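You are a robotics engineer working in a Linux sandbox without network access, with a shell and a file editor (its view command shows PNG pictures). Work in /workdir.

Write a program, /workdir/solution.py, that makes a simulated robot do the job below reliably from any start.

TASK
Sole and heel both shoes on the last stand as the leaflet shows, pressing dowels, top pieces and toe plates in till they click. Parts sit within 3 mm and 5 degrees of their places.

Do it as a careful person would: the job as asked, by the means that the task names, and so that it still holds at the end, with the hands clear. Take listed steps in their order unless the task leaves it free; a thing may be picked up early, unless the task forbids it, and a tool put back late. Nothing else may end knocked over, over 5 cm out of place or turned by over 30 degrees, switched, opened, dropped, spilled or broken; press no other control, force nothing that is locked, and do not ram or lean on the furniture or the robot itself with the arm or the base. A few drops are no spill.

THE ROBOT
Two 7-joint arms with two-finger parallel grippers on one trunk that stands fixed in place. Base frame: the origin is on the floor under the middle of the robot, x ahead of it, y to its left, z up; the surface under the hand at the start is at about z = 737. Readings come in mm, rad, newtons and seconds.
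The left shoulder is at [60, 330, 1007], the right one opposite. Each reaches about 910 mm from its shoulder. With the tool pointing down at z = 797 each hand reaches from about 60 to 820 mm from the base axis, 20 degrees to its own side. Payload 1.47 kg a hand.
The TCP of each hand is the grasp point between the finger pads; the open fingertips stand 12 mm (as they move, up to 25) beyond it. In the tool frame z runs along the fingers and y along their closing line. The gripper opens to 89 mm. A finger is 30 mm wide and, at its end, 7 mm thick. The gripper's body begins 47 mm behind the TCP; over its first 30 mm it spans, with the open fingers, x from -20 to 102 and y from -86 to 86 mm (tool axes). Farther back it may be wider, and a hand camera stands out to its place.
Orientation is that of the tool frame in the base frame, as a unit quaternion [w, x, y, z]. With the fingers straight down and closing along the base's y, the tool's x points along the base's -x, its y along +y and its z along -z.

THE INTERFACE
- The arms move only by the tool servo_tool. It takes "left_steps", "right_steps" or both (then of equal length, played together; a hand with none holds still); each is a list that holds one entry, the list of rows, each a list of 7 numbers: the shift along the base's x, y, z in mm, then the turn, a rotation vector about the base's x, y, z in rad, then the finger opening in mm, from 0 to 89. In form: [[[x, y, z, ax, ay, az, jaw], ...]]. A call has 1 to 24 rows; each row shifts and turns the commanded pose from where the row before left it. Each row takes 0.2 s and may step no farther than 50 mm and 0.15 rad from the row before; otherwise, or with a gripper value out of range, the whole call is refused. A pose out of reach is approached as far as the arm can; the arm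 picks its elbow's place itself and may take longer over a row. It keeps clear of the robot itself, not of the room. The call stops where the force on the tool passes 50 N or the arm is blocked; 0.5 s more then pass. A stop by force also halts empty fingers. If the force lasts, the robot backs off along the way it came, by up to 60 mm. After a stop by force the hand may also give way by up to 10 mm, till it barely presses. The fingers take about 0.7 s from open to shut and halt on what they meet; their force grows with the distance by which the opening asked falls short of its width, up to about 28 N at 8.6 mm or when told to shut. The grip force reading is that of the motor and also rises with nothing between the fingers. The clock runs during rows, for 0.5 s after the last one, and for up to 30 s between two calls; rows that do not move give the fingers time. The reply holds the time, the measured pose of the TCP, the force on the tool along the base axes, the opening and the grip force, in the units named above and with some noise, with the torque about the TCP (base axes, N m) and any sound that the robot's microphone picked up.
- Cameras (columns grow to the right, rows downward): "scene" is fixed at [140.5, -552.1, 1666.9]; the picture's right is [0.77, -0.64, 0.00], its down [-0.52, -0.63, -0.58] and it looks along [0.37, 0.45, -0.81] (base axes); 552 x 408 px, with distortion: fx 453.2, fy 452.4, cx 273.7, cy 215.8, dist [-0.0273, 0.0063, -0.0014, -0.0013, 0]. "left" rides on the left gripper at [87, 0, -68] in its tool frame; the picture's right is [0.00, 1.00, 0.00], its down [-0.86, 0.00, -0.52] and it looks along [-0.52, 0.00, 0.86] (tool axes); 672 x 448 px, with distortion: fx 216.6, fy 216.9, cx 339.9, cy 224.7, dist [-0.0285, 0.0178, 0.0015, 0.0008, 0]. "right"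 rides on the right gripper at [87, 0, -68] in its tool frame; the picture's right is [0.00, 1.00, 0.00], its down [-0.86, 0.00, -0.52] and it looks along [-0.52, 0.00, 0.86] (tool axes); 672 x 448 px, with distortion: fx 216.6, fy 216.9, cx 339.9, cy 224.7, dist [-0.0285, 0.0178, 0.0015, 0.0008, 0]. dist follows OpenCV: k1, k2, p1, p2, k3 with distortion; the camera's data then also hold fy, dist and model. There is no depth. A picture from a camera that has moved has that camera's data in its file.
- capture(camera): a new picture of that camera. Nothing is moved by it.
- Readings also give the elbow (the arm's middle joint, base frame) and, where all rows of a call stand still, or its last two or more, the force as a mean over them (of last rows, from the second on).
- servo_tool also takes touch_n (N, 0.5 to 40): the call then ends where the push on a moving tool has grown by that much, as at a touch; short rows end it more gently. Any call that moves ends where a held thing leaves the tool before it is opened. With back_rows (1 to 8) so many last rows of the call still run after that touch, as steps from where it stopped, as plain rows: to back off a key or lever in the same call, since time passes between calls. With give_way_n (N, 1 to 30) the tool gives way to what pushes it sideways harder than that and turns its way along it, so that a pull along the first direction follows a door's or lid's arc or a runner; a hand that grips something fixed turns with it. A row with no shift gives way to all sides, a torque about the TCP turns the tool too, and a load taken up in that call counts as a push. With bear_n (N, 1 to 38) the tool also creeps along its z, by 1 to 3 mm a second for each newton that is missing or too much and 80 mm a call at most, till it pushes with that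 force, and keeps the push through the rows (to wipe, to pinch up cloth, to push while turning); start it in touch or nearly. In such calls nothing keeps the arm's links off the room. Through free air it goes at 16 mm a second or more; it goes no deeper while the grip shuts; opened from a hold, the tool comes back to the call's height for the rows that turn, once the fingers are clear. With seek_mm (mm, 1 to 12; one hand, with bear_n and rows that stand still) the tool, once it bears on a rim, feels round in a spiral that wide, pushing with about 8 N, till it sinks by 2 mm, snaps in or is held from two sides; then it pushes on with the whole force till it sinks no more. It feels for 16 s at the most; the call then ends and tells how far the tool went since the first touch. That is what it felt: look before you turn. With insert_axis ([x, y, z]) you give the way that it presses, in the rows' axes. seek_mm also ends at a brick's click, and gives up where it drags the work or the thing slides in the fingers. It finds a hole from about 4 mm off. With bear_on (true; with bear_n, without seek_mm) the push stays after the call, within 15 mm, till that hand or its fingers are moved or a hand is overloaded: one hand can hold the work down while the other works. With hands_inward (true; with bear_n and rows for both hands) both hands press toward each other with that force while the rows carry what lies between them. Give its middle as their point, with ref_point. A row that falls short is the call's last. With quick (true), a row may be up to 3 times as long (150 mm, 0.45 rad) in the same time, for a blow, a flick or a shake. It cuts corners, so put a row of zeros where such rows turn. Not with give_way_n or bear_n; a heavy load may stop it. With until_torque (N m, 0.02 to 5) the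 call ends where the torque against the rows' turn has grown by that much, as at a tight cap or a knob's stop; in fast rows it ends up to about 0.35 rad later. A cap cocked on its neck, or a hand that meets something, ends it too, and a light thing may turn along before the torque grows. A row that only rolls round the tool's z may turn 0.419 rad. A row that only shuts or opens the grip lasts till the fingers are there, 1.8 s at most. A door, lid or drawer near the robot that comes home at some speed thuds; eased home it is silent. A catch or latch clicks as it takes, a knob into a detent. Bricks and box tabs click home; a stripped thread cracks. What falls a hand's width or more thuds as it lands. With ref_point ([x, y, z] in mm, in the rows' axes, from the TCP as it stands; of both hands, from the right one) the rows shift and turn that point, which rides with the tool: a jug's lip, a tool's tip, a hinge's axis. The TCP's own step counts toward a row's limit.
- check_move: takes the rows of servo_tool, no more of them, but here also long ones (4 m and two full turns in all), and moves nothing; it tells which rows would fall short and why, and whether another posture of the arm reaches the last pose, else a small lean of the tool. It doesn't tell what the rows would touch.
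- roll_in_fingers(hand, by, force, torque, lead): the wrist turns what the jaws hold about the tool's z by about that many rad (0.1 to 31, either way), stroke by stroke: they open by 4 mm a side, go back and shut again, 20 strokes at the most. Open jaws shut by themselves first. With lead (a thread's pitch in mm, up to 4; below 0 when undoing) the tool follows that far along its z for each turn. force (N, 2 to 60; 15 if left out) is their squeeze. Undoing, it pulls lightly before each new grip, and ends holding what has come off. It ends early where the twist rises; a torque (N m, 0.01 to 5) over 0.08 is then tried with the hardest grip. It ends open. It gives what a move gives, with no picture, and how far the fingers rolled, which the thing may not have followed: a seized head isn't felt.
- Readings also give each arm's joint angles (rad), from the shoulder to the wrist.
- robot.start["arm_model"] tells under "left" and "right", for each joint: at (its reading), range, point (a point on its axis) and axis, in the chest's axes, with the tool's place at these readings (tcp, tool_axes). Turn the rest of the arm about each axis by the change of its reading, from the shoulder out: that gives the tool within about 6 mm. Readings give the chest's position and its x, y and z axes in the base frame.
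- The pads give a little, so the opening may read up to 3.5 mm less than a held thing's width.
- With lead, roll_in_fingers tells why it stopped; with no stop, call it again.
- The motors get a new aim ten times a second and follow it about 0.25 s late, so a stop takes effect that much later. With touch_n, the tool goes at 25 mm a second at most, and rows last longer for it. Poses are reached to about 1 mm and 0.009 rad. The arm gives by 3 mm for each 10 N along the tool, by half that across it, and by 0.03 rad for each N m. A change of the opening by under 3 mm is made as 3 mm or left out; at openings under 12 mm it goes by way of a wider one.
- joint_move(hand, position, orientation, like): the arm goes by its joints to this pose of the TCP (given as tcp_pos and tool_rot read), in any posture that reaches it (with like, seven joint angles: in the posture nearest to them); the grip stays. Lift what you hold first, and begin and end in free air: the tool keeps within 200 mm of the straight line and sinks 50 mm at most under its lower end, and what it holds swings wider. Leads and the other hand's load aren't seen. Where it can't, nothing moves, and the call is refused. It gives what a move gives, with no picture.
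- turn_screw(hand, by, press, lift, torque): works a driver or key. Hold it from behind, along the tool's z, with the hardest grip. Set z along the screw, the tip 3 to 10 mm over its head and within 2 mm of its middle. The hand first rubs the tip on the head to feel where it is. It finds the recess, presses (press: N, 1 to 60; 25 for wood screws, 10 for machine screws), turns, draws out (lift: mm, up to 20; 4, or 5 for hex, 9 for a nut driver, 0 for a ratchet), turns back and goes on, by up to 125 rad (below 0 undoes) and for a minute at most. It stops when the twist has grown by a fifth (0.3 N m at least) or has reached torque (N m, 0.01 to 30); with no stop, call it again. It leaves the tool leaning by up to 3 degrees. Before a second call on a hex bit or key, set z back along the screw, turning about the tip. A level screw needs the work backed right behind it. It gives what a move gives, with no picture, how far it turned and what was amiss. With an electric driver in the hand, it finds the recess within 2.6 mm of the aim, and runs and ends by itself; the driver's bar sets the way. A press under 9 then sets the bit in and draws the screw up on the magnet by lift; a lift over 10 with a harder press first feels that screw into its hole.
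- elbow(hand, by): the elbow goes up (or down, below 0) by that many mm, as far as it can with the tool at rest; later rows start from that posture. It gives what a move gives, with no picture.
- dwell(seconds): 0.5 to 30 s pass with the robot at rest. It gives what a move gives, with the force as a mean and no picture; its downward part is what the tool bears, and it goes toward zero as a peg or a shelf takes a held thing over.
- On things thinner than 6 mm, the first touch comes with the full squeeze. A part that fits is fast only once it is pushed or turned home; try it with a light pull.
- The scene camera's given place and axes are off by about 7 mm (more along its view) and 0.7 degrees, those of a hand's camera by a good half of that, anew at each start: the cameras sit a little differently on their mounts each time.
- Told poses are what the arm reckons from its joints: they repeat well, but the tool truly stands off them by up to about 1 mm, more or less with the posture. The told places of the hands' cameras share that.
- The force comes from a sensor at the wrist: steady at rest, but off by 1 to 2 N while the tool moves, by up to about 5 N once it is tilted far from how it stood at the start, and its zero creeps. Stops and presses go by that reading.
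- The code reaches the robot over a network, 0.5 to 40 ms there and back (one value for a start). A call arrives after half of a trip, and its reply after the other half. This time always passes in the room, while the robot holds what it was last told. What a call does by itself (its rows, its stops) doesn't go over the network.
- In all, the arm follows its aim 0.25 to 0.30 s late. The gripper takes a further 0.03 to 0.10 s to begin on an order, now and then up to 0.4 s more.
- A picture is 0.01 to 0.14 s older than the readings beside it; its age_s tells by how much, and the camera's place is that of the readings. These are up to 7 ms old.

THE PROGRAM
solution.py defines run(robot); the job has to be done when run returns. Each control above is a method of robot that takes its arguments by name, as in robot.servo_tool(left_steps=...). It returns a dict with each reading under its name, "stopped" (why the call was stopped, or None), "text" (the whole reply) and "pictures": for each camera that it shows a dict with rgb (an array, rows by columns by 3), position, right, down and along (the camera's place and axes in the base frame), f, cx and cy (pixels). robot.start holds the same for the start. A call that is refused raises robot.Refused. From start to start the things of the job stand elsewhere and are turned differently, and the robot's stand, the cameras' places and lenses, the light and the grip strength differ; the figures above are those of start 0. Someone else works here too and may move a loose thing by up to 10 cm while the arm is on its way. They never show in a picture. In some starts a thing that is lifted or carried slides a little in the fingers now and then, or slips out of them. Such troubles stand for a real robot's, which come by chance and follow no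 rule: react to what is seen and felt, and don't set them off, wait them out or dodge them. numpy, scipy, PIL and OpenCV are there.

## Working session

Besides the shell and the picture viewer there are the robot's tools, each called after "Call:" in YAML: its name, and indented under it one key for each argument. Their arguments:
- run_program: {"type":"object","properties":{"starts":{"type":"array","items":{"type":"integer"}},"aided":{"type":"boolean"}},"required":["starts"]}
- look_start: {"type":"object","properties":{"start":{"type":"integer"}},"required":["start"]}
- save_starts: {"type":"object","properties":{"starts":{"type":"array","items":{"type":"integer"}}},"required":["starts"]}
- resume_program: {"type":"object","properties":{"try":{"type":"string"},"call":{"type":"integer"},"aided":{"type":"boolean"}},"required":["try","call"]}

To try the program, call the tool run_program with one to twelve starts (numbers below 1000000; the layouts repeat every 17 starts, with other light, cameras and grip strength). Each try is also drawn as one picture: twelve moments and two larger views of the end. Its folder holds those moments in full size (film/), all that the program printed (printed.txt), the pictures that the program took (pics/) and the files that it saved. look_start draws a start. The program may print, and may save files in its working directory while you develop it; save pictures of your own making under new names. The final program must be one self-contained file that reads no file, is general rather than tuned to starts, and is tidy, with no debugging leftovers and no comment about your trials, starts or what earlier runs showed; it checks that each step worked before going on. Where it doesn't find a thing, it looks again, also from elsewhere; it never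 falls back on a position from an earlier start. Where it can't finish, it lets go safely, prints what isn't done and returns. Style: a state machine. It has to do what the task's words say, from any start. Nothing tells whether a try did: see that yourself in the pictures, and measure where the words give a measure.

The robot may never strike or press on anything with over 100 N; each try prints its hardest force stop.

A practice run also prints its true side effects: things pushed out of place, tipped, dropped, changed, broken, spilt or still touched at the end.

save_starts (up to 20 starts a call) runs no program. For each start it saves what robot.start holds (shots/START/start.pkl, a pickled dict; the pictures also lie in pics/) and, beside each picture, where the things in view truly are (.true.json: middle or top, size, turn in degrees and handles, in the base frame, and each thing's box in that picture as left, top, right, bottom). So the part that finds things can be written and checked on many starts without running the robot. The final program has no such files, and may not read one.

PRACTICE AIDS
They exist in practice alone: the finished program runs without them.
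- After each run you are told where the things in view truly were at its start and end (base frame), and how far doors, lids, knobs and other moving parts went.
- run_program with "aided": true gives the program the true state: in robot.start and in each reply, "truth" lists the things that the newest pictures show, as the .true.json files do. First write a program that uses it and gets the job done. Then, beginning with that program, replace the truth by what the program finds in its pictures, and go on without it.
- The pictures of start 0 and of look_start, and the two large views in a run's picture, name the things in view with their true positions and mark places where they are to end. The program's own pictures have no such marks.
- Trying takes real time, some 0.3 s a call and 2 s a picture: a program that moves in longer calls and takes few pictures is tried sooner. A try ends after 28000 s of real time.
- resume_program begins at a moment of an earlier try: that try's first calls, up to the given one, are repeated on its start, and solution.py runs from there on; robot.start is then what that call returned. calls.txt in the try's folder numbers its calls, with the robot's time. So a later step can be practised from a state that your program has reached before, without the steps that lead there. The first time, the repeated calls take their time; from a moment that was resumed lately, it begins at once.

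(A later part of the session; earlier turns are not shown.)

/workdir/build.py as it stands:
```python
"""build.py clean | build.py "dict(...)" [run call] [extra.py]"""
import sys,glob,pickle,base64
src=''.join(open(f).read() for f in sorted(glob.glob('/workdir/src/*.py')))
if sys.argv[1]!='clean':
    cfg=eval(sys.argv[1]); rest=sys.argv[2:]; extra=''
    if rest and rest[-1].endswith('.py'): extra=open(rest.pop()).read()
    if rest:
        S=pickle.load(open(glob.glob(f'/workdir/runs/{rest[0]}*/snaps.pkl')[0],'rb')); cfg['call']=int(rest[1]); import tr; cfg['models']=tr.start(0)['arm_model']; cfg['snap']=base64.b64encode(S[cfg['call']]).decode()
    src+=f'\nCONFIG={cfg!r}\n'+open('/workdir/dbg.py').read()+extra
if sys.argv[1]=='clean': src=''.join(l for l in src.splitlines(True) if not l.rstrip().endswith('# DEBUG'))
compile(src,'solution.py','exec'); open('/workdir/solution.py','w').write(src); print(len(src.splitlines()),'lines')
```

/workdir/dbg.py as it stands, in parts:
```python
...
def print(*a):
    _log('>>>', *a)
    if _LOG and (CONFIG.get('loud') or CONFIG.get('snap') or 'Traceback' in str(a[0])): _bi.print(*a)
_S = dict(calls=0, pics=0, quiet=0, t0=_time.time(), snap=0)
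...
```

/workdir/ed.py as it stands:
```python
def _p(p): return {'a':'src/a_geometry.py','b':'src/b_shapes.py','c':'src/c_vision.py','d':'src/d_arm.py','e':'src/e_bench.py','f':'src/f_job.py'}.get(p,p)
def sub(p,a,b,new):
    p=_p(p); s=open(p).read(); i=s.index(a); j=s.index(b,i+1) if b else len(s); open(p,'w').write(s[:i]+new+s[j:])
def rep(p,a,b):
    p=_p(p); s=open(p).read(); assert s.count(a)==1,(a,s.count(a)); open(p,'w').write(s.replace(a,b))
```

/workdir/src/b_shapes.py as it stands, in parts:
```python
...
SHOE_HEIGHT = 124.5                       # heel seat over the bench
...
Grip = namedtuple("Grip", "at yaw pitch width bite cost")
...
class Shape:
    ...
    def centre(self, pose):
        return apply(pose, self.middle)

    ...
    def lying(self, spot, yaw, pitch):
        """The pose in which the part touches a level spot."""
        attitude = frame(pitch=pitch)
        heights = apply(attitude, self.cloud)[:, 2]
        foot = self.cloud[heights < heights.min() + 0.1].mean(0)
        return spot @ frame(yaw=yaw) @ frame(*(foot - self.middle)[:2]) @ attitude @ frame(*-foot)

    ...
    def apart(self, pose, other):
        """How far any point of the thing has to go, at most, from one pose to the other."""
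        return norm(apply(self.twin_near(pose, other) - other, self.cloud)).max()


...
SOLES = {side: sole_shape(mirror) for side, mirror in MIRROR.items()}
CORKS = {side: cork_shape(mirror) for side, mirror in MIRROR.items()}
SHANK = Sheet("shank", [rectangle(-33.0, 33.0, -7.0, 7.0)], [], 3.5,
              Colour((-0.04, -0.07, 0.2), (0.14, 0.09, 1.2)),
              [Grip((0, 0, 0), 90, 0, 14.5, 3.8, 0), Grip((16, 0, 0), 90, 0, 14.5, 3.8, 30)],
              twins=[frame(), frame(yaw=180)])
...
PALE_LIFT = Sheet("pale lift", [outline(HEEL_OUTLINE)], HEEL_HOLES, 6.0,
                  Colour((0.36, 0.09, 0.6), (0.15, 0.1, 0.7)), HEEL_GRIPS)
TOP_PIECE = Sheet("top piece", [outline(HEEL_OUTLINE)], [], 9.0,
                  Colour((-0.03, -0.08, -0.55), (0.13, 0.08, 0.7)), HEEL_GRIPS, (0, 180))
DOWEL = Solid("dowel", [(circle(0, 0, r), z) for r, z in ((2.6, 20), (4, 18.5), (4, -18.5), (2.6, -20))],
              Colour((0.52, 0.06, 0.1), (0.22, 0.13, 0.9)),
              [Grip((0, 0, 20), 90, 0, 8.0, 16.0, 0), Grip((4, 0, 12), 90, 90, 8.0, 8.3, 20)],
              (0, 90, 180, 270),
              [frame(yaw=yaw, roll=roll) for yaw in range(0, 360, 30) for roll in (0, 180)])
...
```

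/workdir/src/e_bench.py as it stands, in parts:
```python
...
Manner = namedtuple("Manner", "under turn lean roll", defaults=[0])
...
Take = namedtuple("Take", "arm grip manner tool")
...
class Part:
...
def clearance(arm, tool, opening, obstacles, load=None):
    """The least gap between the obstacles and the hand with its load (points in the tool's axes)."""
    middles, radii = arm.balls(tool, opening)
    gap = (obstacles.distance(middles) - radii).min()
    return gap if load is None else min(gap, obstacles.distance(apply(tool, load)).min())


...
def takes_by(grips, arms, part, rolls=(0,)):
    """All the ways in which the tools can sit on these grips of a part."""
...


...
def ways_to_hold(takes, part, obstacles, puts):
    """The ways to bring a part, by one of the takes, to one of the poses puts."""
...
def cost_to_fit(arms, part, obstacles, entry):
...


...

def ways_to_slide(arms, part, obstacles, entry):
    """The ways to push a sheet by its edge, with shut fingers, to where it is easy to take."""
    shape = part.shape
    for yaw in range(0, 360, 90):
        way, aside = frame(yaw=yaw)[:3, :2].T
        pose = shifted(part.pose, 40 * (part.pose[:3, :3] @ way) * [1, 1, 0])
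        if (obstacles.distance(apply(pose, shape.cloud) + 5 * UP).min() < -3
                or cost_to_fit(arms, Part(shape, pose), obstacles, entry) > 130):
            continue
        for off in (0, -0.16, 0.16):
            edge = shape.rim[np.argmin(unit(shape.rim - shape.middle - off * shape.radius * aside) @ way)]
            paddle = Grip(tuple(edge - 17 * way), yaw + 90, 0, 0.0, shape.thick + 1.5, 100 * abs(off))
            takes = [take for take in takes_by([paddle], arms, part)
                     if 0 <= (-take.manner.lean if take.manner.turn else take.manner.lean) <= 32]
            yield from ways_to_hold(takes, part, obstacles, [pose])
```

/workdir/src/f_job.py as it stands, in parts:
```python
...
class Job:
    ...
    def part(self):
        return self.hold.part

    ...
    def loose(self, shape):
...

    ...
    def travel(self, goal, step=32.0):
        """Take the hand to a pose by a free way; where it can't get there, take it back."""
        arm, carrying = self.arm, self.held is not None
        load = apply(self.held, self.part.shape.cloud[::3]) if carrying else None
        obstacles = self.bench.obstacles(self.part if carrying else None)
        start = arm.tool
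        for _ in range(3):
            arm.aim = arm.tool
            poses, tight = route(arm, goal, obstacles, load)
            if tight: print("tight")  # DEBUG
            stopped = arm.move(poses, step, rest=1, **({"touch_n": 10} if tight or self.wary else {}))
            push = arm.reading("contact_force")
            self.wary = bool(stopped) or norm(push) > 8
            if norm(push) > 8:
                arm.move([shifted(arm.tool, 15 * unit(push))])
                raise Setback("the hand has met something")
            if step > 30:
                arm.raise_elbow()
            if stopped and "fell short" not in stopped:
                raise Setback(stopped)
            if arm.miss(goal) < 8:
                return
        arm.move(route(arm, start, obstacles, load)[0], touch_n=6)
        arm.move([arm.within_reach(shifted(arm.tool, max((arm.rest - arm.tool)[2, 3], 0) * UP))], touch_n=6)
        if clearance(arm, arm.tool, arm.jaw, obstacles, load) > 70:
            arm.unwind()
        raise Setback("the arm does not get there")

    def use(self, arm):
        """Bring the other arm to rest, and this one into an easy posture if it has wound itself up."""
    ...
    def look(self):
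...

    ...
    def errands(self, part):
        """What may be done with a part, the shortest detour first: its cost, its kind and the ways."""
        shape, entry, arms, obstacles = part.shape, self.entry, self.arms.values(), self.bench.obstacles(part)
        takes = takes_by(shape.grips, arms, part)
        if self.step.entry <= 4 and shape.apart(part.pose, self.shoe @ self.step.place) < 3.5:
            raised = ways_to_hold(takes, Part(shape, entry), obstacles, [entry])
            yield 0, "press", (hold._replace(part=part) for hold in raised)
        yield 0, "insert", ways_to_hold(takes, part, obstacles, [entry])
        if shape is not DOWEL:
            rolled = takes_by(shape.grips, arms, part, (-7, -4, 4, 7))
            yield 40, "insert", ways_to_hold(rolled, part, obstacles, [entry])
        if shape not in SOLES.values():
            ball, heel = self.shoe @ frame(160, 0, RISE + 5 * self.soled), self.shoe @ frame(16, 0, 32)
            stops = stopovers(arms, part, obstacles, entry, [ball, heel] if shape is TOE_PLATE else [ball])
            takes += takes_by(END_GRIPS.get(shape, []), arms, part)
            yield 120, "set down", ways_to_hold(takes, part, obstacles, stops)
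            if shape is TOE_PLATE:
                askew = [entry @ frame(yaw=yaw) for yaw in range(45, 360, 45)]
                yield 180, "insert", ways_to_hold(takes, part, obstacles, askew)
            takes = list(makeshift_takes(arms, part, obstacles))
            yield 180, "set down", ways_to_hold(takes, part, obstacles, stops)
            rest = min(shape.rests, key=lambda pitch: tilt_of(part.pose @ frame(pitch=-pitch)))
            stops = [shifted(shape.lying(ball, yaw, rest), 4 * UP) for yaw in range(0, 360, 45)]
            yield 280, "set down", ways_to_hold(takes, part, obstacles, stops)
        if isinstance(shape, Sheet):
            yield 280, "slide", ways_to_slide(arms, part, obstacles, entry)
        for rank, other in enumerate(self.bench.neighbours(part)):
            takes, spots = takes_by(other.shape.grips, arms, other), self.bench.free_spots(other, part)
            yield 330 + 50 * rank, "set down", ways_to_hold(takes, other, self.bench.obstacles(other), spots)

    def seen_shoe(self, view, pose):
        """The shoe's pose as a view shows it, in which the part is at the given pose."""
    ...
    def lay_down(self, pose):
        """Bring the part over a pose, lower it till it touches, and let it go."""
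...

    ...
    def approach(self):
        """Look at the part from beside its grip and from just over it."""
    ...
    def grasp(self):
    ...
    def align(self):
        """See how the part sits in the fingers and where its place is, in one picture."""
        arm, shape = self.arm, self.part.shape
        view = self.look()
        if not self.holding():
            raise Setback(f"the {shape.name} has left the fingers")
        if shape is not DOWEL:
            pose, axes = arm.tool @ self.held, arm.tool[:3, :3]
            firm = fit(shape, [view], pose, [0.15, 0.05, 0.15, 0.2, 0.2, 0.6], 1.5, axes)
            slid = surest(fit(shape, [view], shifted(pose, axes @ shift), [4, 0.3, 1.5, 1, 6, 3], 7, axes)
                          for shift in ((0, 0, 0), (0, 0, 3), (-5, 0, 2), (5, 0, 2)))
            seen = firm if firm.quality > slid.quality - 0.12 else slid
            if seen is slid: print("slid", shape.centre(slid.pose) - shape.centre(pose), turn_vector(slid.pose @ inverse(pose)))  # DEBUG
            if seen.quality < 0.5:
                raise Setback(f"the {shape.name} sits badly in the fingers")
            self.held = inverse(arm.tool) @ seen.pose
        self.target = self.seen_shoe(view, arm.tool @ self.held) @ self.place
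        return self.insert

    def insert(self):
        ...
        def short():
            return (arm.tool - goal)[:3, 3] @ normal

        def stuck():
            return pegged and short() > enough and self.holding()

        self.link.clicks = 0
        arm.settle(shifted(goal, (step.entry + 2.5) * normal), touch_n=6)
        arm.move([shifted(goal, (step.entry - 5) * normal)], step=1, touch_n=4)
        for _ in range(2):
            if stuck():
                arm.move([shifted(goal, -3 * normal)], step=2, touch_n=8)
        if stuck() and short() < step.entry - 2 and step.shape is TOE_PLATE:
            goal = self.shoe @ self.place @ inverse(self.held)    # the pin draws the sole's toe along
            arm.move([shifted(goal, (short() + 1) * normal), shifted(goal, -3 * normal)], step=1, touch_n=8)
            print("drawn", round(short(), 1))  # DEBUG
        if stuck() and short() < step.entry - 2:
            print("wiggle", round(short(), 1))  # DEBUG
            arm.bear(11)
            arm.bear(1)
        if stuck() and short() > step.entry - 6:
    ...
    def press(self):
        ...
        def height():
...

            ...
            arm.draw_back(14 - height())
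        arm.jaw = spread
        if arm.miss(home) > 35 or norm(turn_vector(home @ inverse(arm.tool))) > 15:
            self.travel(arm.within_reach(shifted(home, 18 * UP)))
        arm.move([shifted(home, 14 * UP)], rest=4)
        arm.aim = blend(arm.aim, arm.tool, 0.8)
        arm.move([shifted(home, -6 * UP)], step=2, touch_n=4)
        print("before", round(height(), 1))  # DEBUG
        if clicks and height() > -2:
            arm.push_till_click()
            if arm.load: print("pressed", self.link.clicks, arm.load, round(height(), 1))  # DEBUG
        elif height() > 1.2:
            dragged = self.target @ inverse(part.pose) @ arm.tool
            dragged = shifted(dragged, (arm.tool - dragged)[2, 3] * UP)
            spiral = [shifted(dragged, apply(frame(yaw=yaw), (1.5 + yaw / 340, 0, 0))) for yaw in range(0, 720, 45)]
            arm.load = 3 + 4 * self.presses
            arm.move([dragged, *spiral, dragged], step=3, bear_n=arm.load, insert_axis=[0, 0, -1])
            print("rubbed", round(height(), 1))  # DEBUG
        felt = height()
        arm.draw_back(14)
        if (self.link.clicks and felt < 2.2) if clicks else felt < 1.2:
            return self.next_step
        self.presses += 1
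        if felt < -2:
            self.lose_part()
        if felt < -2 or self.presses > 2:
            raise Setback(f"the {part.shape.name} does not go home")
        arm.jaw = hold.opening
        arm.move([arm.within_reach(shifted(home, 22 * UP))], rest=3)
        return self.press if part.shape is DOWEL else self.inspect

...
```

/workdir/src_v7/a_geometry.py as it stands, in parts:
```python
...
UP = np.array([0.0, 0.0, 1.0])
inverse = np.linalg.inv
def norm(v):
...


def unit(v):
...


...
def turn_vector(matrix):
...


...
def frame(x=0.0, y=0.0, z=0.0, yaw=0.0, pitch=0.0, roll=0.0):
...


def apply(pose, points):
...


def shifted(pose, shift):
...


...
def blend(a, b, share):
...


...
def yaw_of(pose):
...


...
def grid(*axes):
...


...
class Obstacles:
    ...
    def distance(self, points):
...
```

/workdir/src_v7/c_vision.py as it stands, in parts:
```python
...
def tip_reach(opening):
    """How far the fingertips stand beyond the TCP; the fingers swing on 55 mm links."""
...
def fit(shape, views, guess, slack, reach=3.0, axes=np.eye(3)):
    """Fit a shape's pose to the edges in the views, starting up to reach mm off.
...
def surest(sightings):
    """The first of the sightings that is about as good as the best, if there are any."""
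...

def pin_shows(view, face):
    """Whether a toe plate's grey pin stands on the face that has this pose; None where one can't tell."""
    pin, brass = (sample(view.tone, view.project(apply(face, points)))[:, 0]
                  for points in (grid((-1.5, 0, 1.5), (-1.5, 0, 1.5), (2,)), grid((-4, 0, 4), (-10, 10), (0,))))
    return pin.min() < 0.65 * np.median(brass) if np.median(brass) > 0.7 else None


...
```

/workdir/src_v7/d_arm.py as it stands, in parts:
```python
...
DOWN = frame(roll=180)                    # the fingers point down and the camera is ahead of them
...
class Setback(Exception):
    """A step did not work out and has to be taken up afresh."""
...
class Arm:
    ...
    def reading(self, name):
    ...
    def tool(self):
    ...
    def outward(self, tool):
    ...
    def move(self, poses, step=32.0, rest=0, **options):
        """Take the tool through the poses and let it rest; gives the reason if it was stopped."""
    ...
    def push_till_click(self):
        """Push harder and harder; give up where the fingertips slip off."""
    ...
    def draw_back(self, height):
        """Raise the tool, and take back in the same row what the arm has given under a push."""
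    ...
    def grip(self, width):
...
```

View /workdir/v/a.png

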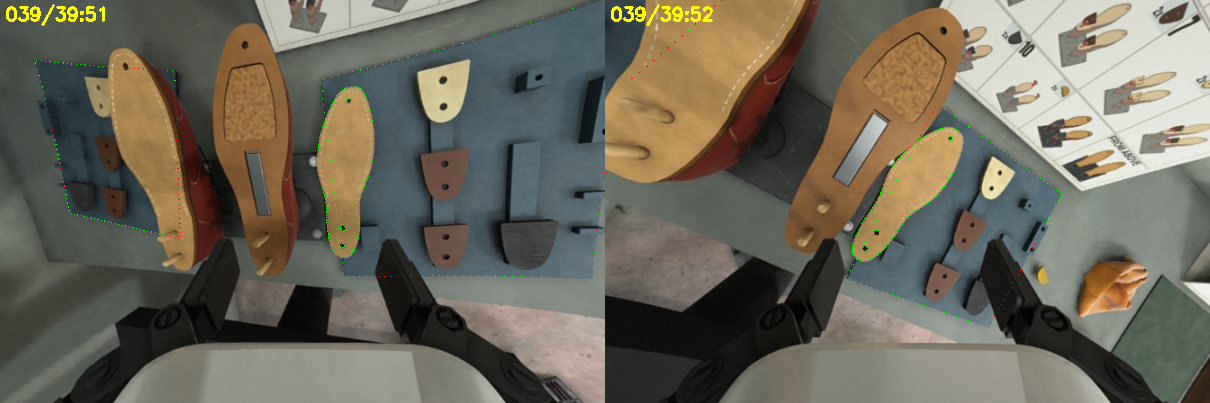

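```bash
cd /workdir && python3 - <<'E'
from ed import *
sub('e','def ways_to_slide',None,'''def ways_to_slide(arms, part, bench, entry):
    """The ways to push a sheet by its edge, with shut fingers, to where it is easy to take."""

    def free(pose):
        return (obstacles.distance(apply(pose, shape.cloud) + 5 * UP).min() > -3
                and apply(inverse(bench.stand), shape.centre(pose))[0] > -50)

    shape, obstacles = part.shape, bench.obstacles(part)
    for yaw in range(0, 360, 90):
        way, aside = frame(yaw=yaw)[:3, :2].T
        path = (shifted(part.pose, far * (part.pose[:3, :3] @ way) * [1, 1, 0]) for far in (40, 60, 80, 100))
        pose = next((pose for pose in itertools.takewhile(free, path)
                     if cost_to_fit(arms, Part(shape, pose), obstacles, entry) < 130), None)
        for off in (0, -0.16, 0.16) if pose is not None else ():
            edge = shape.rim[np.argmin(unit(shape.rim - shape.middle - off * shape.radius * aside) @ way)]
            paddle = Grip(tuple(edge - 17 * way), yaw + 90, 0, 0.0, shape.thick + 1.5, 100 * abs(off))
            takes = [take for take in takes_by([paddle], arms, part)
                     if 0 <= (-take.manner.lean if take.manner.turn else take.manner.lean) <= 32]
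            yield from ways_to_hold(takes, part, obstacles, [pose])


''')
rep('f','ways_to_slide(arms, part, obstacles, entry)','ways_to_slide(arms, part, self.bench, entry)')
rep('f','''            yield 280, "set down", ways_to_hold(takes, part, obstacles, stops)
''','''            yield 280, "set down", ways_to_hold(takes, part, obstacles,
                                                [stop for stop in stops if shape.apart(stop, part.pose) > shape.radius])
''')
sub('f','            pose, axes = arm.tool @ self.held, arm.tool[:3, :3]','        self.target = self.seen_shoe(view, arm.tool','''            squash = min(arm.opening / self.hold.grip.width, 1) if shape is TOP_PIECE else 1
            seen = fit_held(shape, view, arm.tool, self.held, squash)
            if seen.quality < 0.5:
                raise Setback(f"the {shape.name} sits badly in the fingers")
            if shape.apart(seen.pose, self.held) > 1.2: print("slid", (arm.tool @ (seen.pose - self.held))[:3] @ np.r_[shape.middle, 1], turn_vector(seen.pose @ inverse(self.held)))  # DEBUG
            self.held = seen.pose
''')
rep('c','def pin_shows','''def fit_held(shape, view, tool, held, squash):
    """A part's pose in the tool's axes: as it was gripped, or else sunk in the fingers, or else slid anyhow."""
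    pose = tool @ np.diag([1, squash, 1, 1]) @ held
    axes, level = tool[:3, :3], frame(yaw=yaw_of(tool @ frame(yaw=90)))[:3, :3]
    firm = fit(shape, [view], pose, [0.15, 0.05, 0.15, 0.2, 0.2, 0.6], 1.5, axes)
    sunk = surest(fit(shape, [view], shifted(pose, -depth * UP), [0.1, 0.15, 1.5, 1, 0.2, 0.6], 3, level)
                  for depth in (1, 3, 5))
    slid = surest(fit(shape, [view], shifted(pose, axes @ shift), [4, 0.3, 1.5, 1, 6, 3], 7, axes)
                  for shift in ((0, 0, 0), (0, 0, 3), (-5, 0, 2), (5, 0, 2)))
    best = max(sunk.quality, slid.quality)
    seen = firm if firm.quality > best - 0.12 else sunk if sunk.quality > best - 0.07 else slid
    return seen._replace(pose=inverse(tool) @ seen.pose @ inverse(pose) @ tool @ held)


def pin_shows''')
rep('f','''        for _ in range(2):
            if stuck():
                arm.move([shifted(goal, -3 * normal)], step=2, touch_n=8)
''','''        inward = -arm.outward(goal) * (step.shape is DOWEL)       # a tight fit makes the arm give outward
        for _ in range(2):
            if stuck():
                arm.move([shifted(goal, (short() - 3) * normal + 0.8 * inward), shifted(goal, -3 * normal + 2 * inward)],
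                         step=2, touch_n=8)
''')
rep('f','''        if clicks and height() > -2:
            arm.push_till_click()
            if arm.load: print("pressed", self.link.clicks, arm.load, round(height(), 1))  # DEBUG
        elif height() > 1.2:
''','''        cocked = part.shape is DOWEL and height() > 8.5
        if clicks and height() > -2 and not cocked:
            arm.push_till_click()
            if arm.load: print("pressed", self.link.clicks, arm.load, round(height(), 1))  # DEBUG
        elif height() > 1.2 and not cocked:
''')
rep('f','''        if felt < -2 or self.presses > 2:''','''        if felt < -2 or cocked or self.presses > 2:''')
E
cat x9.py; cat ds.py; timeout 300 python3 t53.py 039/39 296; sed -n '/^def fit_resting/,/^def [a-z]*_*[a-z]*(/p' src/c_vision.py | head -30
```

```text
# induced drops: open the fingers somewhere along the carry
_rng = np.random.default_rng(CONFIG.get('seed', 0))
_dropped = set()
def drop(self, f):
    k = [i for i, s in enumerate(leaflet_steps()) if s.side == self.step.side and s.shape is self.step.shape and np.allclose(s.place, self.step.place)][0]
    if not _dropped: globals()['_rng'] = np.random.default_rng(int(abs(self.bench.stand[0, 3]) * 1000) + CONFIG.get('seed', 0))
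    if k in _dropped or k not in CONFIG['drops'] or self.errand != 'insert': return f(self)
    _dropped.add(k)
    arm = self.arm
    over = shifted(self.shoe @ self.place, (self.step.entry + 16) * self.normal)
    poses, _ = route(arm, arm.within_reach(over @ inverse(self.held)), self.bench.obstacles(self.part), apply(self.held, self.part.shape.cloud[::3]))
    path = [arm.tool]
    for a, b in zip(path + poses, poses):
        n = int(max(norm(b[:3, 3] - a[:3, 3]) / 32, norm(turn_vector(b @ inverse(a))) / 7.5)) + 1
        path += [blend(a, b, (i + 1) / n) for i in range(n)]
    i = int(_rng.integers(1, len(path))); arm.aim = arm.tool
    if i > 12: arm.move(path[1:i - 10], 33)
    leg = [arm.aim] + path[max(1, i - 10) if i > 12 else 1:i + 3]; first = len(leg) - len(path[i:i + 3])
    leg += leg[-1:] * 2
    rows = [np.r_[b[:3, 3] - a[:3, 3], np.radians(turn_vector(b @ inverse(a))), arm.jaw if j + 2 < first else self.hold.grip.width + 6].tolist() for j, (a, b) in enumerate(zip(leg, leg[1:]))]
    arm.link.call('servo_tool', **{arm.side + '_steps': [rows]}); arm.aim = arm.tool; arm.jaw = self.hold.grip.width + 6
    print('DROP', apply(inverse(self.bench.stand), self.part.shape.centre(path[i] @ self.held)).round())
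    raise Setback('dropped')
def _truth(self):
    key = {'dark lift': 'dark', 'pale lift': 'pale', 'sole': 'sole'}.get(self.step.shape.name, self.step.shape.name)
    return [(np.array(t['centre']), t['tilt']) for t in _S.get('truth') or [] if key in t['name']]
def skip_on(self, f):
    print('GIVE UP')
    if self.holding():
        self.arm.aim = self.arm.tool; self.arm.move([shifted(self.arm.tool, 40 * UP)]); self.travel(shifted(self.arm.rest, [0, 0, -150])); self.let_go()
    st = self.steps.pop(0)
    if st.shape.name == 'sole': self.steps = [s for s in self.steps if s.side != st.side]
    if 'lift' in st.shape.name: self.steps = [s for s in self.steps if s.side != st.side or s.shape is TOE_PLATE]
    self.held = None; self.hold, self.failures, self.visited = None, [], []
    return self.find if self.steps else self.finish
_looks = {}
_nl = Job.next_lookout
Job.next_lookout = lambda self: _nl(self) if _looks.get(len(self.steps), 0) < CONFIG.get('looks', 12) else None
def count_search(self, f):
    n = len(self.loose(self.step.shape))
    try: return f(self)
    finally:
        _looks[len(self.steps)] = _looks.get(len(self.steps), 0) + 1
        T = _truth(self); known = [p.centre for p in self.loose(self.step.shape)[:n] + self.bench.fitted if p.shape.name == self.step.shape.name]
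        _log('  TRUTH', *[f'{c} t{t}' for c, t in T if all(norm(c - k) > 9 for k in known)])
        for p in self.loose(self.step.shape)[n:]:
            c, t = min(T, key=lambda x: norm(x[0] - p.centre), default=(np.zeros(3), 0))
            print('FOUND' if norm(c - p.centre) < 10 else 'FALSE', apply(inverse(self.bench.stand), p.centre).round(), f't{tilt_of(p.pose):.0f}/{t} err', (p.centre - c).round())
#!/usr/bin/env python3
# ds.py run[/start] [width]: drop-test summary, only steps that gave up or had many setbacks
import sys,re,glob
from collections import Counter
pat=sys.argv[1].replace('/','_start'); W=int(sys.argv[2]) if len(sys.argv)>2 else 330; drops=Counter(); fails=Counter()
SHORT={'there is no way':'NOWAY','not where it was':'notthere','does not lie as':'lies','do not get round':'notround','grip has missed':'missed','does not go in':'notin','does not go home':'nothome','sits badly':'badly','left the':'SLIP','askew':'askew','not in its place':'notplace','met something':'MET','force on the tool':'TOUCH','not get there':'noreach','blocked':'BLOCKED'}
for d in sorted(glob.glob('/workdir/runs/'+pat) or glob.glob('/workdir/runs/'+pat+'_*'),key=lambda d:int(d.split('start')[-1])):
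    steps={}
    for l in open(d+'/log.txt'):
        m=re.match(r'== (\w+) \[(\d+)\] (.*) (left|right) call (\d+)',l)
        if m:
            name=m[3]; cur=steps.setdefault(int(m[2]),[name,f'{m[4][0].upper()} #{m[5]}'])
            if m[1]=='search': cur.append('S')
        elif l.startswith('>>>'):
            t=re.sub(r'\s+',' ',l[4:].strip()).replace('[ ','[').replace(' ]',']').replace('.','')
            if t.startswith('DROP'): drops[name]+=1; cur.append('D'+t[5:])
            elif t.startswith(('FOUND','FALSE')): cur.append(re.sub(r' err \[(-?[01] ?){3}\]','',t).replace('FOUND ','F'))
            elif t.startswith('GIVE'): fails[name]+=1; cur.append('GIVEUP')
            elif 'via' in t: cur.append('via-'+t.split('via ')[1][:3])
            elif t.startswith('Setback') and 'dropped' not in t: cur.append('!'+next((v for k,v in SHORT.items() if k in t),t[9:50]))
            elif t.startswith('Traceback'): cur.append('!!!CRASH')
        elif 'leant' in l: cur.append('!!!LEANT')
    print('#',d.split('/')[-1])
    for k,v in steps.items():
        t=' '.join(v); t=re.sub(r'(S ){2,}',lambda m:f'S{len(m[0])//2} ',t)
        if 'GIVEUP' in t or t.count('!')>2 or '-a' in sys.argv: print(' ',k,t if len(t)<W else t[:W-40]+'…'+t[-38:])
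print({k:f'{fails[k]}/{v}' for k,v in drops.items()})
>>> [455.7  -19.   872.24] yaw -0.3 tilt 0.0
>>> part [ -26.66 -136.74 -108.77] yaw -3.5 tilt 15.5 [-0.03  0.27  0.96]
>>> 0 insert 0 1s
>>> 40 insert 0 3s
>>> 280 slide 0 6s
def fit_resting(shape, views, guess, reach):
    """Fit a loose part; it is taken to rest on something level unless the views say otherwise."""
    seen = fit(shape, views, guess, [6, 6, 6, 6, 6, 8], reach)
    tilt, hinge = tilt_of(seen.pose), unit(np.cross(UP, seen.pose[:3, 2]))
    rest = abs(min(shape.rests, key=lambda pitch: tilt_of(seen.pose @ frame(pitch=-pitch))))
    doubt = 0.02 if isinstance(shape, Sheet) else 0.2 if abs(rest - tilt) < 14 else 0.1
    if abs(rest - tilt) < 30:
        resting = fit(shape, views, turned(seen.pose, (rest - tilt) * hinge, shape.centre(seen.pose)),
                      [6, 6, 6, 0.15, 8 if rest % 180 else 0.15, 8], 2,
                      np.column_stack([hinge, np.cross(UP, hinge), UP]))
        if resting.quality > seen.quality - doubt:
            seen = resting
    return seen._replace(pose=way_up(shape, views, seen.pose))


def leaflet_guess(views, level):
```

```bash
cd /workdir && ./ds.py 038 130 | grep "GIVEUP\|^#\|^{"
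```

```text
# 038_start0
  1 shank L #100 !NOWAY S F[73 -122 -123] t0/180 err [-1 -0 -2] via-set !notround !NOWAY S F[7…-2] via-set !notround !NOWAY S8 GIVEUP
  7 dowel L #478 via-set !missed S4 FALSE [60 252 -116] t54/1 err [73 187 -125] via-set !notth… t90/1 err [71 187 -120] !NOWAY GIVEUP
  8 sole L #583 D[235 78 57] S F[369 86 -112] t175/174 err [1 -0 3] !NOWAY S F[367 84 -110] t1…0] t174/174 err [0 -0 4] !NOWAY GIVEUP
# 038_start2
  6 dowel L #400 S10 D[-3 27 59] GIVEUP
  7 dowel L #500 S2 F[71 36 -109] t90/90 !NOWAY S2 F[71 35 -107] t90/90 !NOWAY S5 F[74 36 -108] t90/90 err [5 1 -0] !NOWAY S GIVEUP
  9 sole R #608 D[84 -157 53] S F[43 -164 -112] t11/11 !nothome !nothome !nothome !nothome !no…home !nothome !nothome !nothome GIVEUP
# 038_start3
  18 toe plate R #1049 D[7 -458 50] S F[1 -572 -122] t180/180 err [-0 1 -6] !notthere S9 via-set !notthere GIVEUP
  19 toe plate L #1114 S5 F[1 -574 -124] t180/180 err [0 -1 -8] via-set !notthere S5 F[1 -574 -… err [-0 -1 -7] via-set !missed GIVEUP
# 038_start5
  5 dowel R #288 !notthere S10 !notthere D[135 -335 -28] GIVEUP
  7 dowel L #474 !notthere S FALSE [7 81 -108] t90/2 err [6 21 -115] !notthere S FALSE [5 80 -…err [-1 -2 0] via-set !notthere GIVEUP
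  8 sole L #1116 !noreach !noreach !noreach !noreach !noreach !noreach !noreach !noreach !nott…94 181 -103] t6/6 D[248 128 50] GIVEUP
  15 dark lift R #1221 D[14 -60 46] !nothome !nothome !nothome !nothome !nothome !nothome !notp… F[146 319 -102] t0/0 !notplace GIVEUP
# 038_start7
  13 pale lift R #750 D[15 -59 46] S5 !!!LEANT !!!LEANT !BLOCKED S5 GIVEUP
  19 toe plate L #1063 !NOWAY S F[161 -51 -119] t180/180 err [-0 -0 -4] !NOWAY S F[161 -49 -119…180/180 err [-0 1 -7] !NOWAY S2 GIVEUP
# 038_start9
  16 top piece L #776 D[15 61 48] S10 !notin !notin GIVEUP
  17 top piece R #905 S3 FALSE [-7 235 -115] t180/0 err [55 583 -14] via-set S2 FALSE [159 -59 …r [197 278 125] D[14 -60 48] S5 GIVEUP
  19 toe plate L #1074 via-set S F[-38 98 -122] t180/180 err [0 -0 -6] via-set S9 GIVEUP
# 038_start12
  1 shank L #96 via-set !missed S F[38 -117 -123] t0/0 via-set !notround via-set !notround via…each !noreach !noreach !noreach GIVEUP
  2 cork filler L #172 !noreach !noreach !noreach !noreach !noreach D[160 80 33] S2 F[167 95 -…via-set !notround !TOUCH !NOWAY GIVEUP
  7 dowel L #526 via-set S F[165 59 16] t88/90 via-set !missed S F[165 59 16] t96/90 !missed S…set !notround via-set !notround GIVEUP
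  19 toe plate L #1439 via-set !notround via-set !notround via-set !notthere S F[113 -507 -115]…othome !notin !nothome !nothome GIVEUP
# 038_start14
  2 cork filler L #136 D[123 210 33] S10 GIVEUP
  7 dowel L #431 via-set !notround via-set !notround !missed S F[59 -314 -111] t90/90 !notther…round via-set !notround !missed GIVEUP
  14 dark lift R #1015 S10 D[14 -60 46] GIVEUP
  16 dark lift L #1126 S10 GIVEUP
  19 toe plate L #1332 !NOWAY S F[134 -115 -122] t180/180 err [-1 1 -6] !NOWAY S4 F[137 -114 -1… t53/180 err [2 1 -1] !NOWAY S5 GIVEUP
{'shank': '2/14', 'cork filler': '2/16', 'dowel': '7/27', 'sole': '3/16', 'dark lift': '3/23', 'pale lift': '1/12', 'top piece': '2/9', 'toe plate': '6/9'}
```

```bash
cd /workdir && cat > x10.py <<'E'

def drag_test(self, f):
    bench = self.bench; arm = self.arms['right']; self.use(arm)
    def true(part, near):
        self.look(); key = {'dark lift': 'dark', 'pale lift': 'pale'}.get(part.shape.name, part.shape.name)
        t = min((t for t in _S['truth'] if key in t['name']), key=lambda t: norm(np.array(t['centre']) - near), default=None)
        return (np.array(t['centre'], float), t['tilt']) if t else (near * 0, -1)
    for shape, spot in ((SHANK, (300, 30)), (PALE_LIFT, (300, -70)), (CORKS['right'], (60, -530)), (TOP_PIECE, (190, -530)), (SOLES['right'], None)):
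      try:
        part = min(self.loose(shape), key=lambda p: p.centre[1])
        if spot:
            stops = [shape.lying(bench.stand @ frame(*spot, -SHOE_HEIGHT), yaw, 0) for yaw in (0, 90, -90)]
            self.hold = min(ways_to_hold(takes_by(shape.grips, [arm], part), part, bench.obstacles(part), stops), key=lambda h: h.cost)
            self.errand = 'set down'; self.place = self.step.place; part.pose = self.hold.pick
            self.approach(); self.grasp(); self.lay_down(self.hold.put)
        for lean, roll, force in ((0, 0, 4), (30, 0, 4), (0, 50, 4), (-25, 35, 2)):
            grip = Grip(tuple(shape.middle * [1, 1, 0]) if spot else (160, 0, 15), 0, 0, 0.0, 0.0, 0); takes = []
            for yaw in range(0, 360, 30):
                att = frame(yaw=yaw, pitch=lean, roll=roll) @ DOWN
                c = apply(att, grid((-15, 15), (-7, 7), (tip_reach(0),))); low = c[c[:, 2] < c[:, 2].min() + 0.5].mean(0)
                takes.append(Take(arm, grip, Manner(False, 0, 0), inverse(part.pose) @ shifted(att, apply(part.pose, grip.at) - low)))
            h = min(ways_to_hold(takes, part, bench.obstacles(part), [part.pose]), key=lambda h: h.cost, default=None)
            if h is None: print(shape.name, lean, roll, 'no hold'); continue
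            tool = part.pose @ h.tool; way = 25 * (unit(-tool[:3, 2] * [1, 1, 0]) if (lean or roll) and spot else np.array([1.0, 0, 0]))
            arm.jaw = 0.0; self.travel(shifted(tool, 25 * UP)); a, _ = true(part, part.centre)
            arm.move([shifted(tool, 8 * UP)], step=8); arm.move([shifted(tool, -6 * UP)], step=2, touch_n=2)
            arm.load = force; p0 = arm.tool
            arm.move([arm.tool, arm.tool, shifted(arm.tool, way)], step=2.5, rest=2, bear_n=force, insert_axis=[0, 0, -1]); F = arm.reading('contact_force'); went = (arm.tool - p0)[:3, 3]
            b, t = true(part, part.centre + way)
            arm.move([shifted(arm.tool, -way)], step=2.5, rest=2, bear_n=force, insert_axis=[0, 0, -1])
            arm.draw_back(25); c, t2 = true(part, part.centre); part.pose = shifted(part.pose, (c - a) * (t2 >= 0))
            print('DRAG', shape.name, lean, roll, 'tool', went, 'part', b - a, t, 'back', c - a, 'F', F)
      except Exception as e: print(shape.name, repr(e))
    return self.finish
E
python3 - <<'E'
import pickle,re
print([l[:60] for l in open('/workdir/runs/039_start33/log.txt') if l.startswith('== plan [0]')])
E
```

```text
['== plan [0] shank right call 48 real 143\n']
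```

```bash
cd /workdir && python3 build.py "dict(hook=dict(plan='drag_test'), state='plan')" 039_start33 48 x10.py
```

```text
2337 lines
```

Call:
resume_program:
  try: "039_start33"
  call: 48
  aided: true

```text
start 33: the program ran to its end; ended at 359 s after 148 calls; force stops 0; side effects: none; picture: runs/040_start33/film.png
truly, at the start (base frame, mm): steel shank middle [377.0, -506.0, 767.0], turned -1.0 degrees; cork filler middle [446.0, -445.0, 767.0], turned -1.0 degrees; leather sole middle [448.0, -258.0, 775.0], turned -1.0 degrees; dark heel lift middle [345.0, -356.0, 768.0], turned -1.0 degrees; pale heel lift middle [545.0, -361.0, 768.0], turned -1.0 degrees; dark heel lift middle [445.0, -358.0, 768.0], turned -1.0 degrees; steel shank middle [484.0, 384.0, 767.0], turned -12.0 degrees; cork filler middle [537.0, 309.0, 767.0], turned -12.0 degrees; leather sole middle [628.0, -34.0, 753.0], turned -16.0 degrees; dark heel lift middle [419.0, 245.0, 768.0], turned -12.0 degrees; pale heel lift middle [615.0, 205.0, 768.0], turned -12.0 degrees; dark heel lift middle [517.0, 225.0, 768.0], turned -12.0 degrees; heel dowel middle [470.0, -507.0, 776.0], turned -1.0 degrees; heel dowel middle [515.0, -508.0, 776.0], turned -1.0 degrees; rubber top piece middle [343.0, -444.0, 770.0], turned -1.0 degrees; toe plate middle [329.0, -582.0, 755.0], turned -113.0 degrees
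truly, at the end (base frame, mm): steel shank middle [378.0, -506.0, 767.0], turned -1.0 degrees; cork filler middle [402.0, -611.0, 749.0], turned -92.0 degrees; leather sole middle [442.0, -256.0, 775.0], turned -2.0 degrees; dark heel lift middle [345.0, -355.0, 768.0], turned -1.0 degrees; pale heel lift middle [554.0, -340.0, 766.0], turned -2.0 degrees; dark heel lift middle [445.0, -358.0, 768.0], turned -1.0 degrees; steel shank middle [484.0, 384.0, 767.0], turned -12.0 degrees; cork filler middle [537.0, 309.0, 767.0], turned -12.0 degrees; leather sole middle [628.0, -34.0, 753.0], turned -16.0 degrees; dark heel lift middle [419.0, 245.0, 768.0], turned -12.0 degrees; pale heel lift middle [615.0, 205.0, 768.0], turned -12.0 degrees; dark heel lift middle [517.0, 225.0, 768.0], turned -12.0 degrees; heel dowel middle [470.0, -507.0, 776.0], turned -1.0 degrees; heel dowel middle [515.0, -508.0, 776.0], turned -1.0 degrees; rubber top piece middle [540.0, -614.0, 752.0], turned -91.0 degrees; toe plate middle [329.0, -582.0, 755.0], turned -113.0 degrees
shank ValueError('min() iterable argument is empty')
HOLD r 73 64 (0, 180, 0, 0) via set down
tight
pale lift Setback('stopped in row 7 (right hand): the held thing left the tool; the commanded pose is now the measured one')
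HOLD r 24 62 (0, 180, 0, 0) via set down
tight
tight
DRAG cork filler 0 0 tool [25.4 -0.1  0.3] part [21. -1.  0.] 0 back [-1. -1.  0.] F [-0.9 -0.2  3.1]
DRAG cork filler 30 0 tool [ 22.2 -11.    0. ] part [ 20. -10.   0.] 0 back [ 2. -1.  0.] F [-0.6  0.1  3. ]
DRAG cork filler 0 50 tool [23.9 -0.4 -0.4] part [22.  0.  0.] 0 back [0. 0. 0.] F [-1.8 -0.6  4.9]
DRAG cork filler -25 35 tool [ 11.5 -22.    0. ] part [  9. -16.   0.] 0 back [-1.  2.  0.] F [ 0.5 -0.7  1.7]
HOLD r 54 64 (0, 180, 0, 0) via set down
DRAG top piece 0 0 tool [25.7 -0.4 -0.2] part [5. 0. 0.] 0 back [5. 0. 0.] F [-2.6  0.   3.8]
DRAG top piece 30 0 tool [ 22.1 -12.2  -0.2] part [ 4. -2.  0.] 0 back [ 4. -2.  0.] F [-2.4  1.5  4.8]
DRAG top piece 0 50 tool [11.3 20.5 -0.1] part [4. 9. 0.] 0 back [-1.  0.  0.] F [-1.5 -1.5  4. ]
DRAG top piece -25 35 tool [-21.6 -12.7  -0.4] part [0. 0. 0.] 0 back [0. 0. 0.] F [1.6 0.3 2.1]
DRAG sole 0 0 tool [24.7  0.   0. ] part [2. 0. 0.] 0 back [-6.  0.  0.] F [-2.8  0.1  4.9]
DRAG sole 30 0 tool [24.1  0.4  0.1] part [6. 1. 0.] 0 back [0. 1. 0.] F [-2.5 -0.7  4. ]
DRAG sole 0 50 tool [25.4  0.1  0.4] part [25.  0.  3.] 2 back [0. 1. 0.] F [-1.8 -0.1  3.8]
DRAG sole -25 35 tool [24.8 -0.3  0. ] part [6. 0. 0.] 0 back [0. 0. 0.] F [-0.5 -0.2  0.6]
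calls 196 pics 42 real 327
```

```bash
cd /workdir && python3 - <<'E'
from ed import *
sub('e','def ways_to_slide',None,'''def pushes(arms, part, way):
    """The takes by which shut fingers stand behind a part, to push it along a level way."""

    def foremost(points, way):
        return np.average(points, 0, np.exp(points @ way - np.max(points @ way)))

    points = apply(part.pose, part.shape.cloud)
    off_line = abs((points - part.centre) @ np.cross(UP, way))
    rear = foremost(points[off_line < off_line.min() + 16], -way)
    floor = points[norm((points - rear)[:, :2]) < 25, 2].min() - 1.5
    leans = [(0, 0), *itertools.product((20, 40, 60), range(0, 360, 45))]
    for (lean, toward), spin in itertools.product(leans, range(0, 360, 45)):
        attitude = frame(yaw=np.degrees(np.arctan2(way[1], way[0])) + toward, pitch=lean) @ DOWN @ frame(yaw=spin)
        finger = apply(attitude, grid((-15, 15), (-7, 7), tip_reach(0) - np.arange(0, 40, 2)))
        lowest = finger[:, 2].min()
        front = foremost(finger[finger[:, 2] < lowest + min(np.ptp(points[:, 2]), 12) + 2], way)
        tool = shifted(attitude, np.r_[(rear - 2.5 * way - front)[:2], floor - lowest])
        grip = Grip(None, tuple(way.round(1)), lean, 0.0, 8.0, 10 * bool(spin % 90))
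        yield from (Take(arm, grip, Manner(False, 0, 0), inverse(part.pose) @ tool) for arm in arms)


def ways_to_slide(arms, part, bench, entry):
    """The ways to push a part out of a tight place, to where it is easy to take."""

    def gap(pose):
        return obstacles.distance(apply(pose, shape.cloud) + 3 * UP).min()

    def free(pose):
        return gap(pose) > min(gap(part.pose), 0) - 1.5 and apply(inverse(bench.stand), shape.centre(pose))[0] > -50

    def easy(pose):
        return cost_to_fit(arms, Part(shape, pose), obstacles, entry if shape in SOLES.values() else pose) < 130

    shape, obstacles = part.shape, bench.obstacles(part)
    for yaw in np.arange(0, 360, 45) + yaw_of(part.pose if isinstance(shape, Sheet) else bench.stand):
        way = frame(yaw=yaw)[:3, 0]
        path = list(itertools.takewhile(free, (shifted(part.pose, far * way) for far in range(10, 141, 10))))
        for goal in itertools.islice(filter(easy, path[3::2]), 1):
            for hold in ways_to_hold(pushes(arms, part, way), part, obstacles, [goal]):
                tools = (shifted(blend(part.pose, goal, share) @ hold.tool, 2.5 * UP) for share in (0.25, 0.5, 0.75))
                if all(clearance(hold.arm, tool, 0, obstacles) > -0.5 for tool in tools):
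                    yield hold._replace(cost=hold.cost + 0.4 * shape.apart(part.pose, goal))


''')
E
(timeout 550 python3 t53.py 039/39 296; timeout 300 python3 t53.py 038/0 100; timeout 200 python3 t53.py 038/7 1063) > o1.txt 2>&1 & (timeout 400 python3 t53.py 038/2 509;  timeout 170 python3 t53.py 038/14 1338) > o2.txt 2>&1; wait; cat o1.txt o2.txt | grep -v " 0 [0-9]*s$" | cut -c1-200
```

```text
>>> [455.7  -19.   872.24] yaw -0.3 tilt 0.0
>>> part [ -26.66 -136.74 -108.77] yaw -3.5 tilt 15.5 [-0.03  0.27  0.96]
>>> 280 slide 6 6s | r 96 w0 sole None (0, 0, 0, 0) t40/40 | r 117 w0 sole None (0, 0, 0, 0) t40/40
>>> [397.22  40.43 859.75] yaw -4.0 tilt 0.0
>>> part [  72.82 -122.07 -121.34] yaw -0.9 tilt 0.0 [-0.  0.  1.]
>>> 330 set down 58 43s | r 73 w54 sole[ 120. -510.] (68, 2.7, np.float64(3.445945945945946)) (0, 0, 16, 0) t5/5 | r 74 w54 sole[300.   0.] (68, 2.7, np.float64(3.445945945945946)) (0, 0, 8, 0) t3/3
>>> [355.15   8.01 860.36] yaw 2.9 tilt 0.0
>>> part [ 162.85  -49.79 -120.81] yaw -121.3 tilt 180.0 [ 0. -0. -1.]
>>> [398.08 -46.38 866.75] yaw 1.6 tilt 0.0
>>> part [  70.58   35.71 -108.63] yaw 103.3 tilt 90.0 [ 0.97  0.23 -0.  ]
>>> [486.37  50.94 854.76] yaw -5.8 tilt 0.0
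>>> part [ 135.11 -114.36 -124.21] yaw -169.5 tilt 180.0 [-0. -0. -1.]
```

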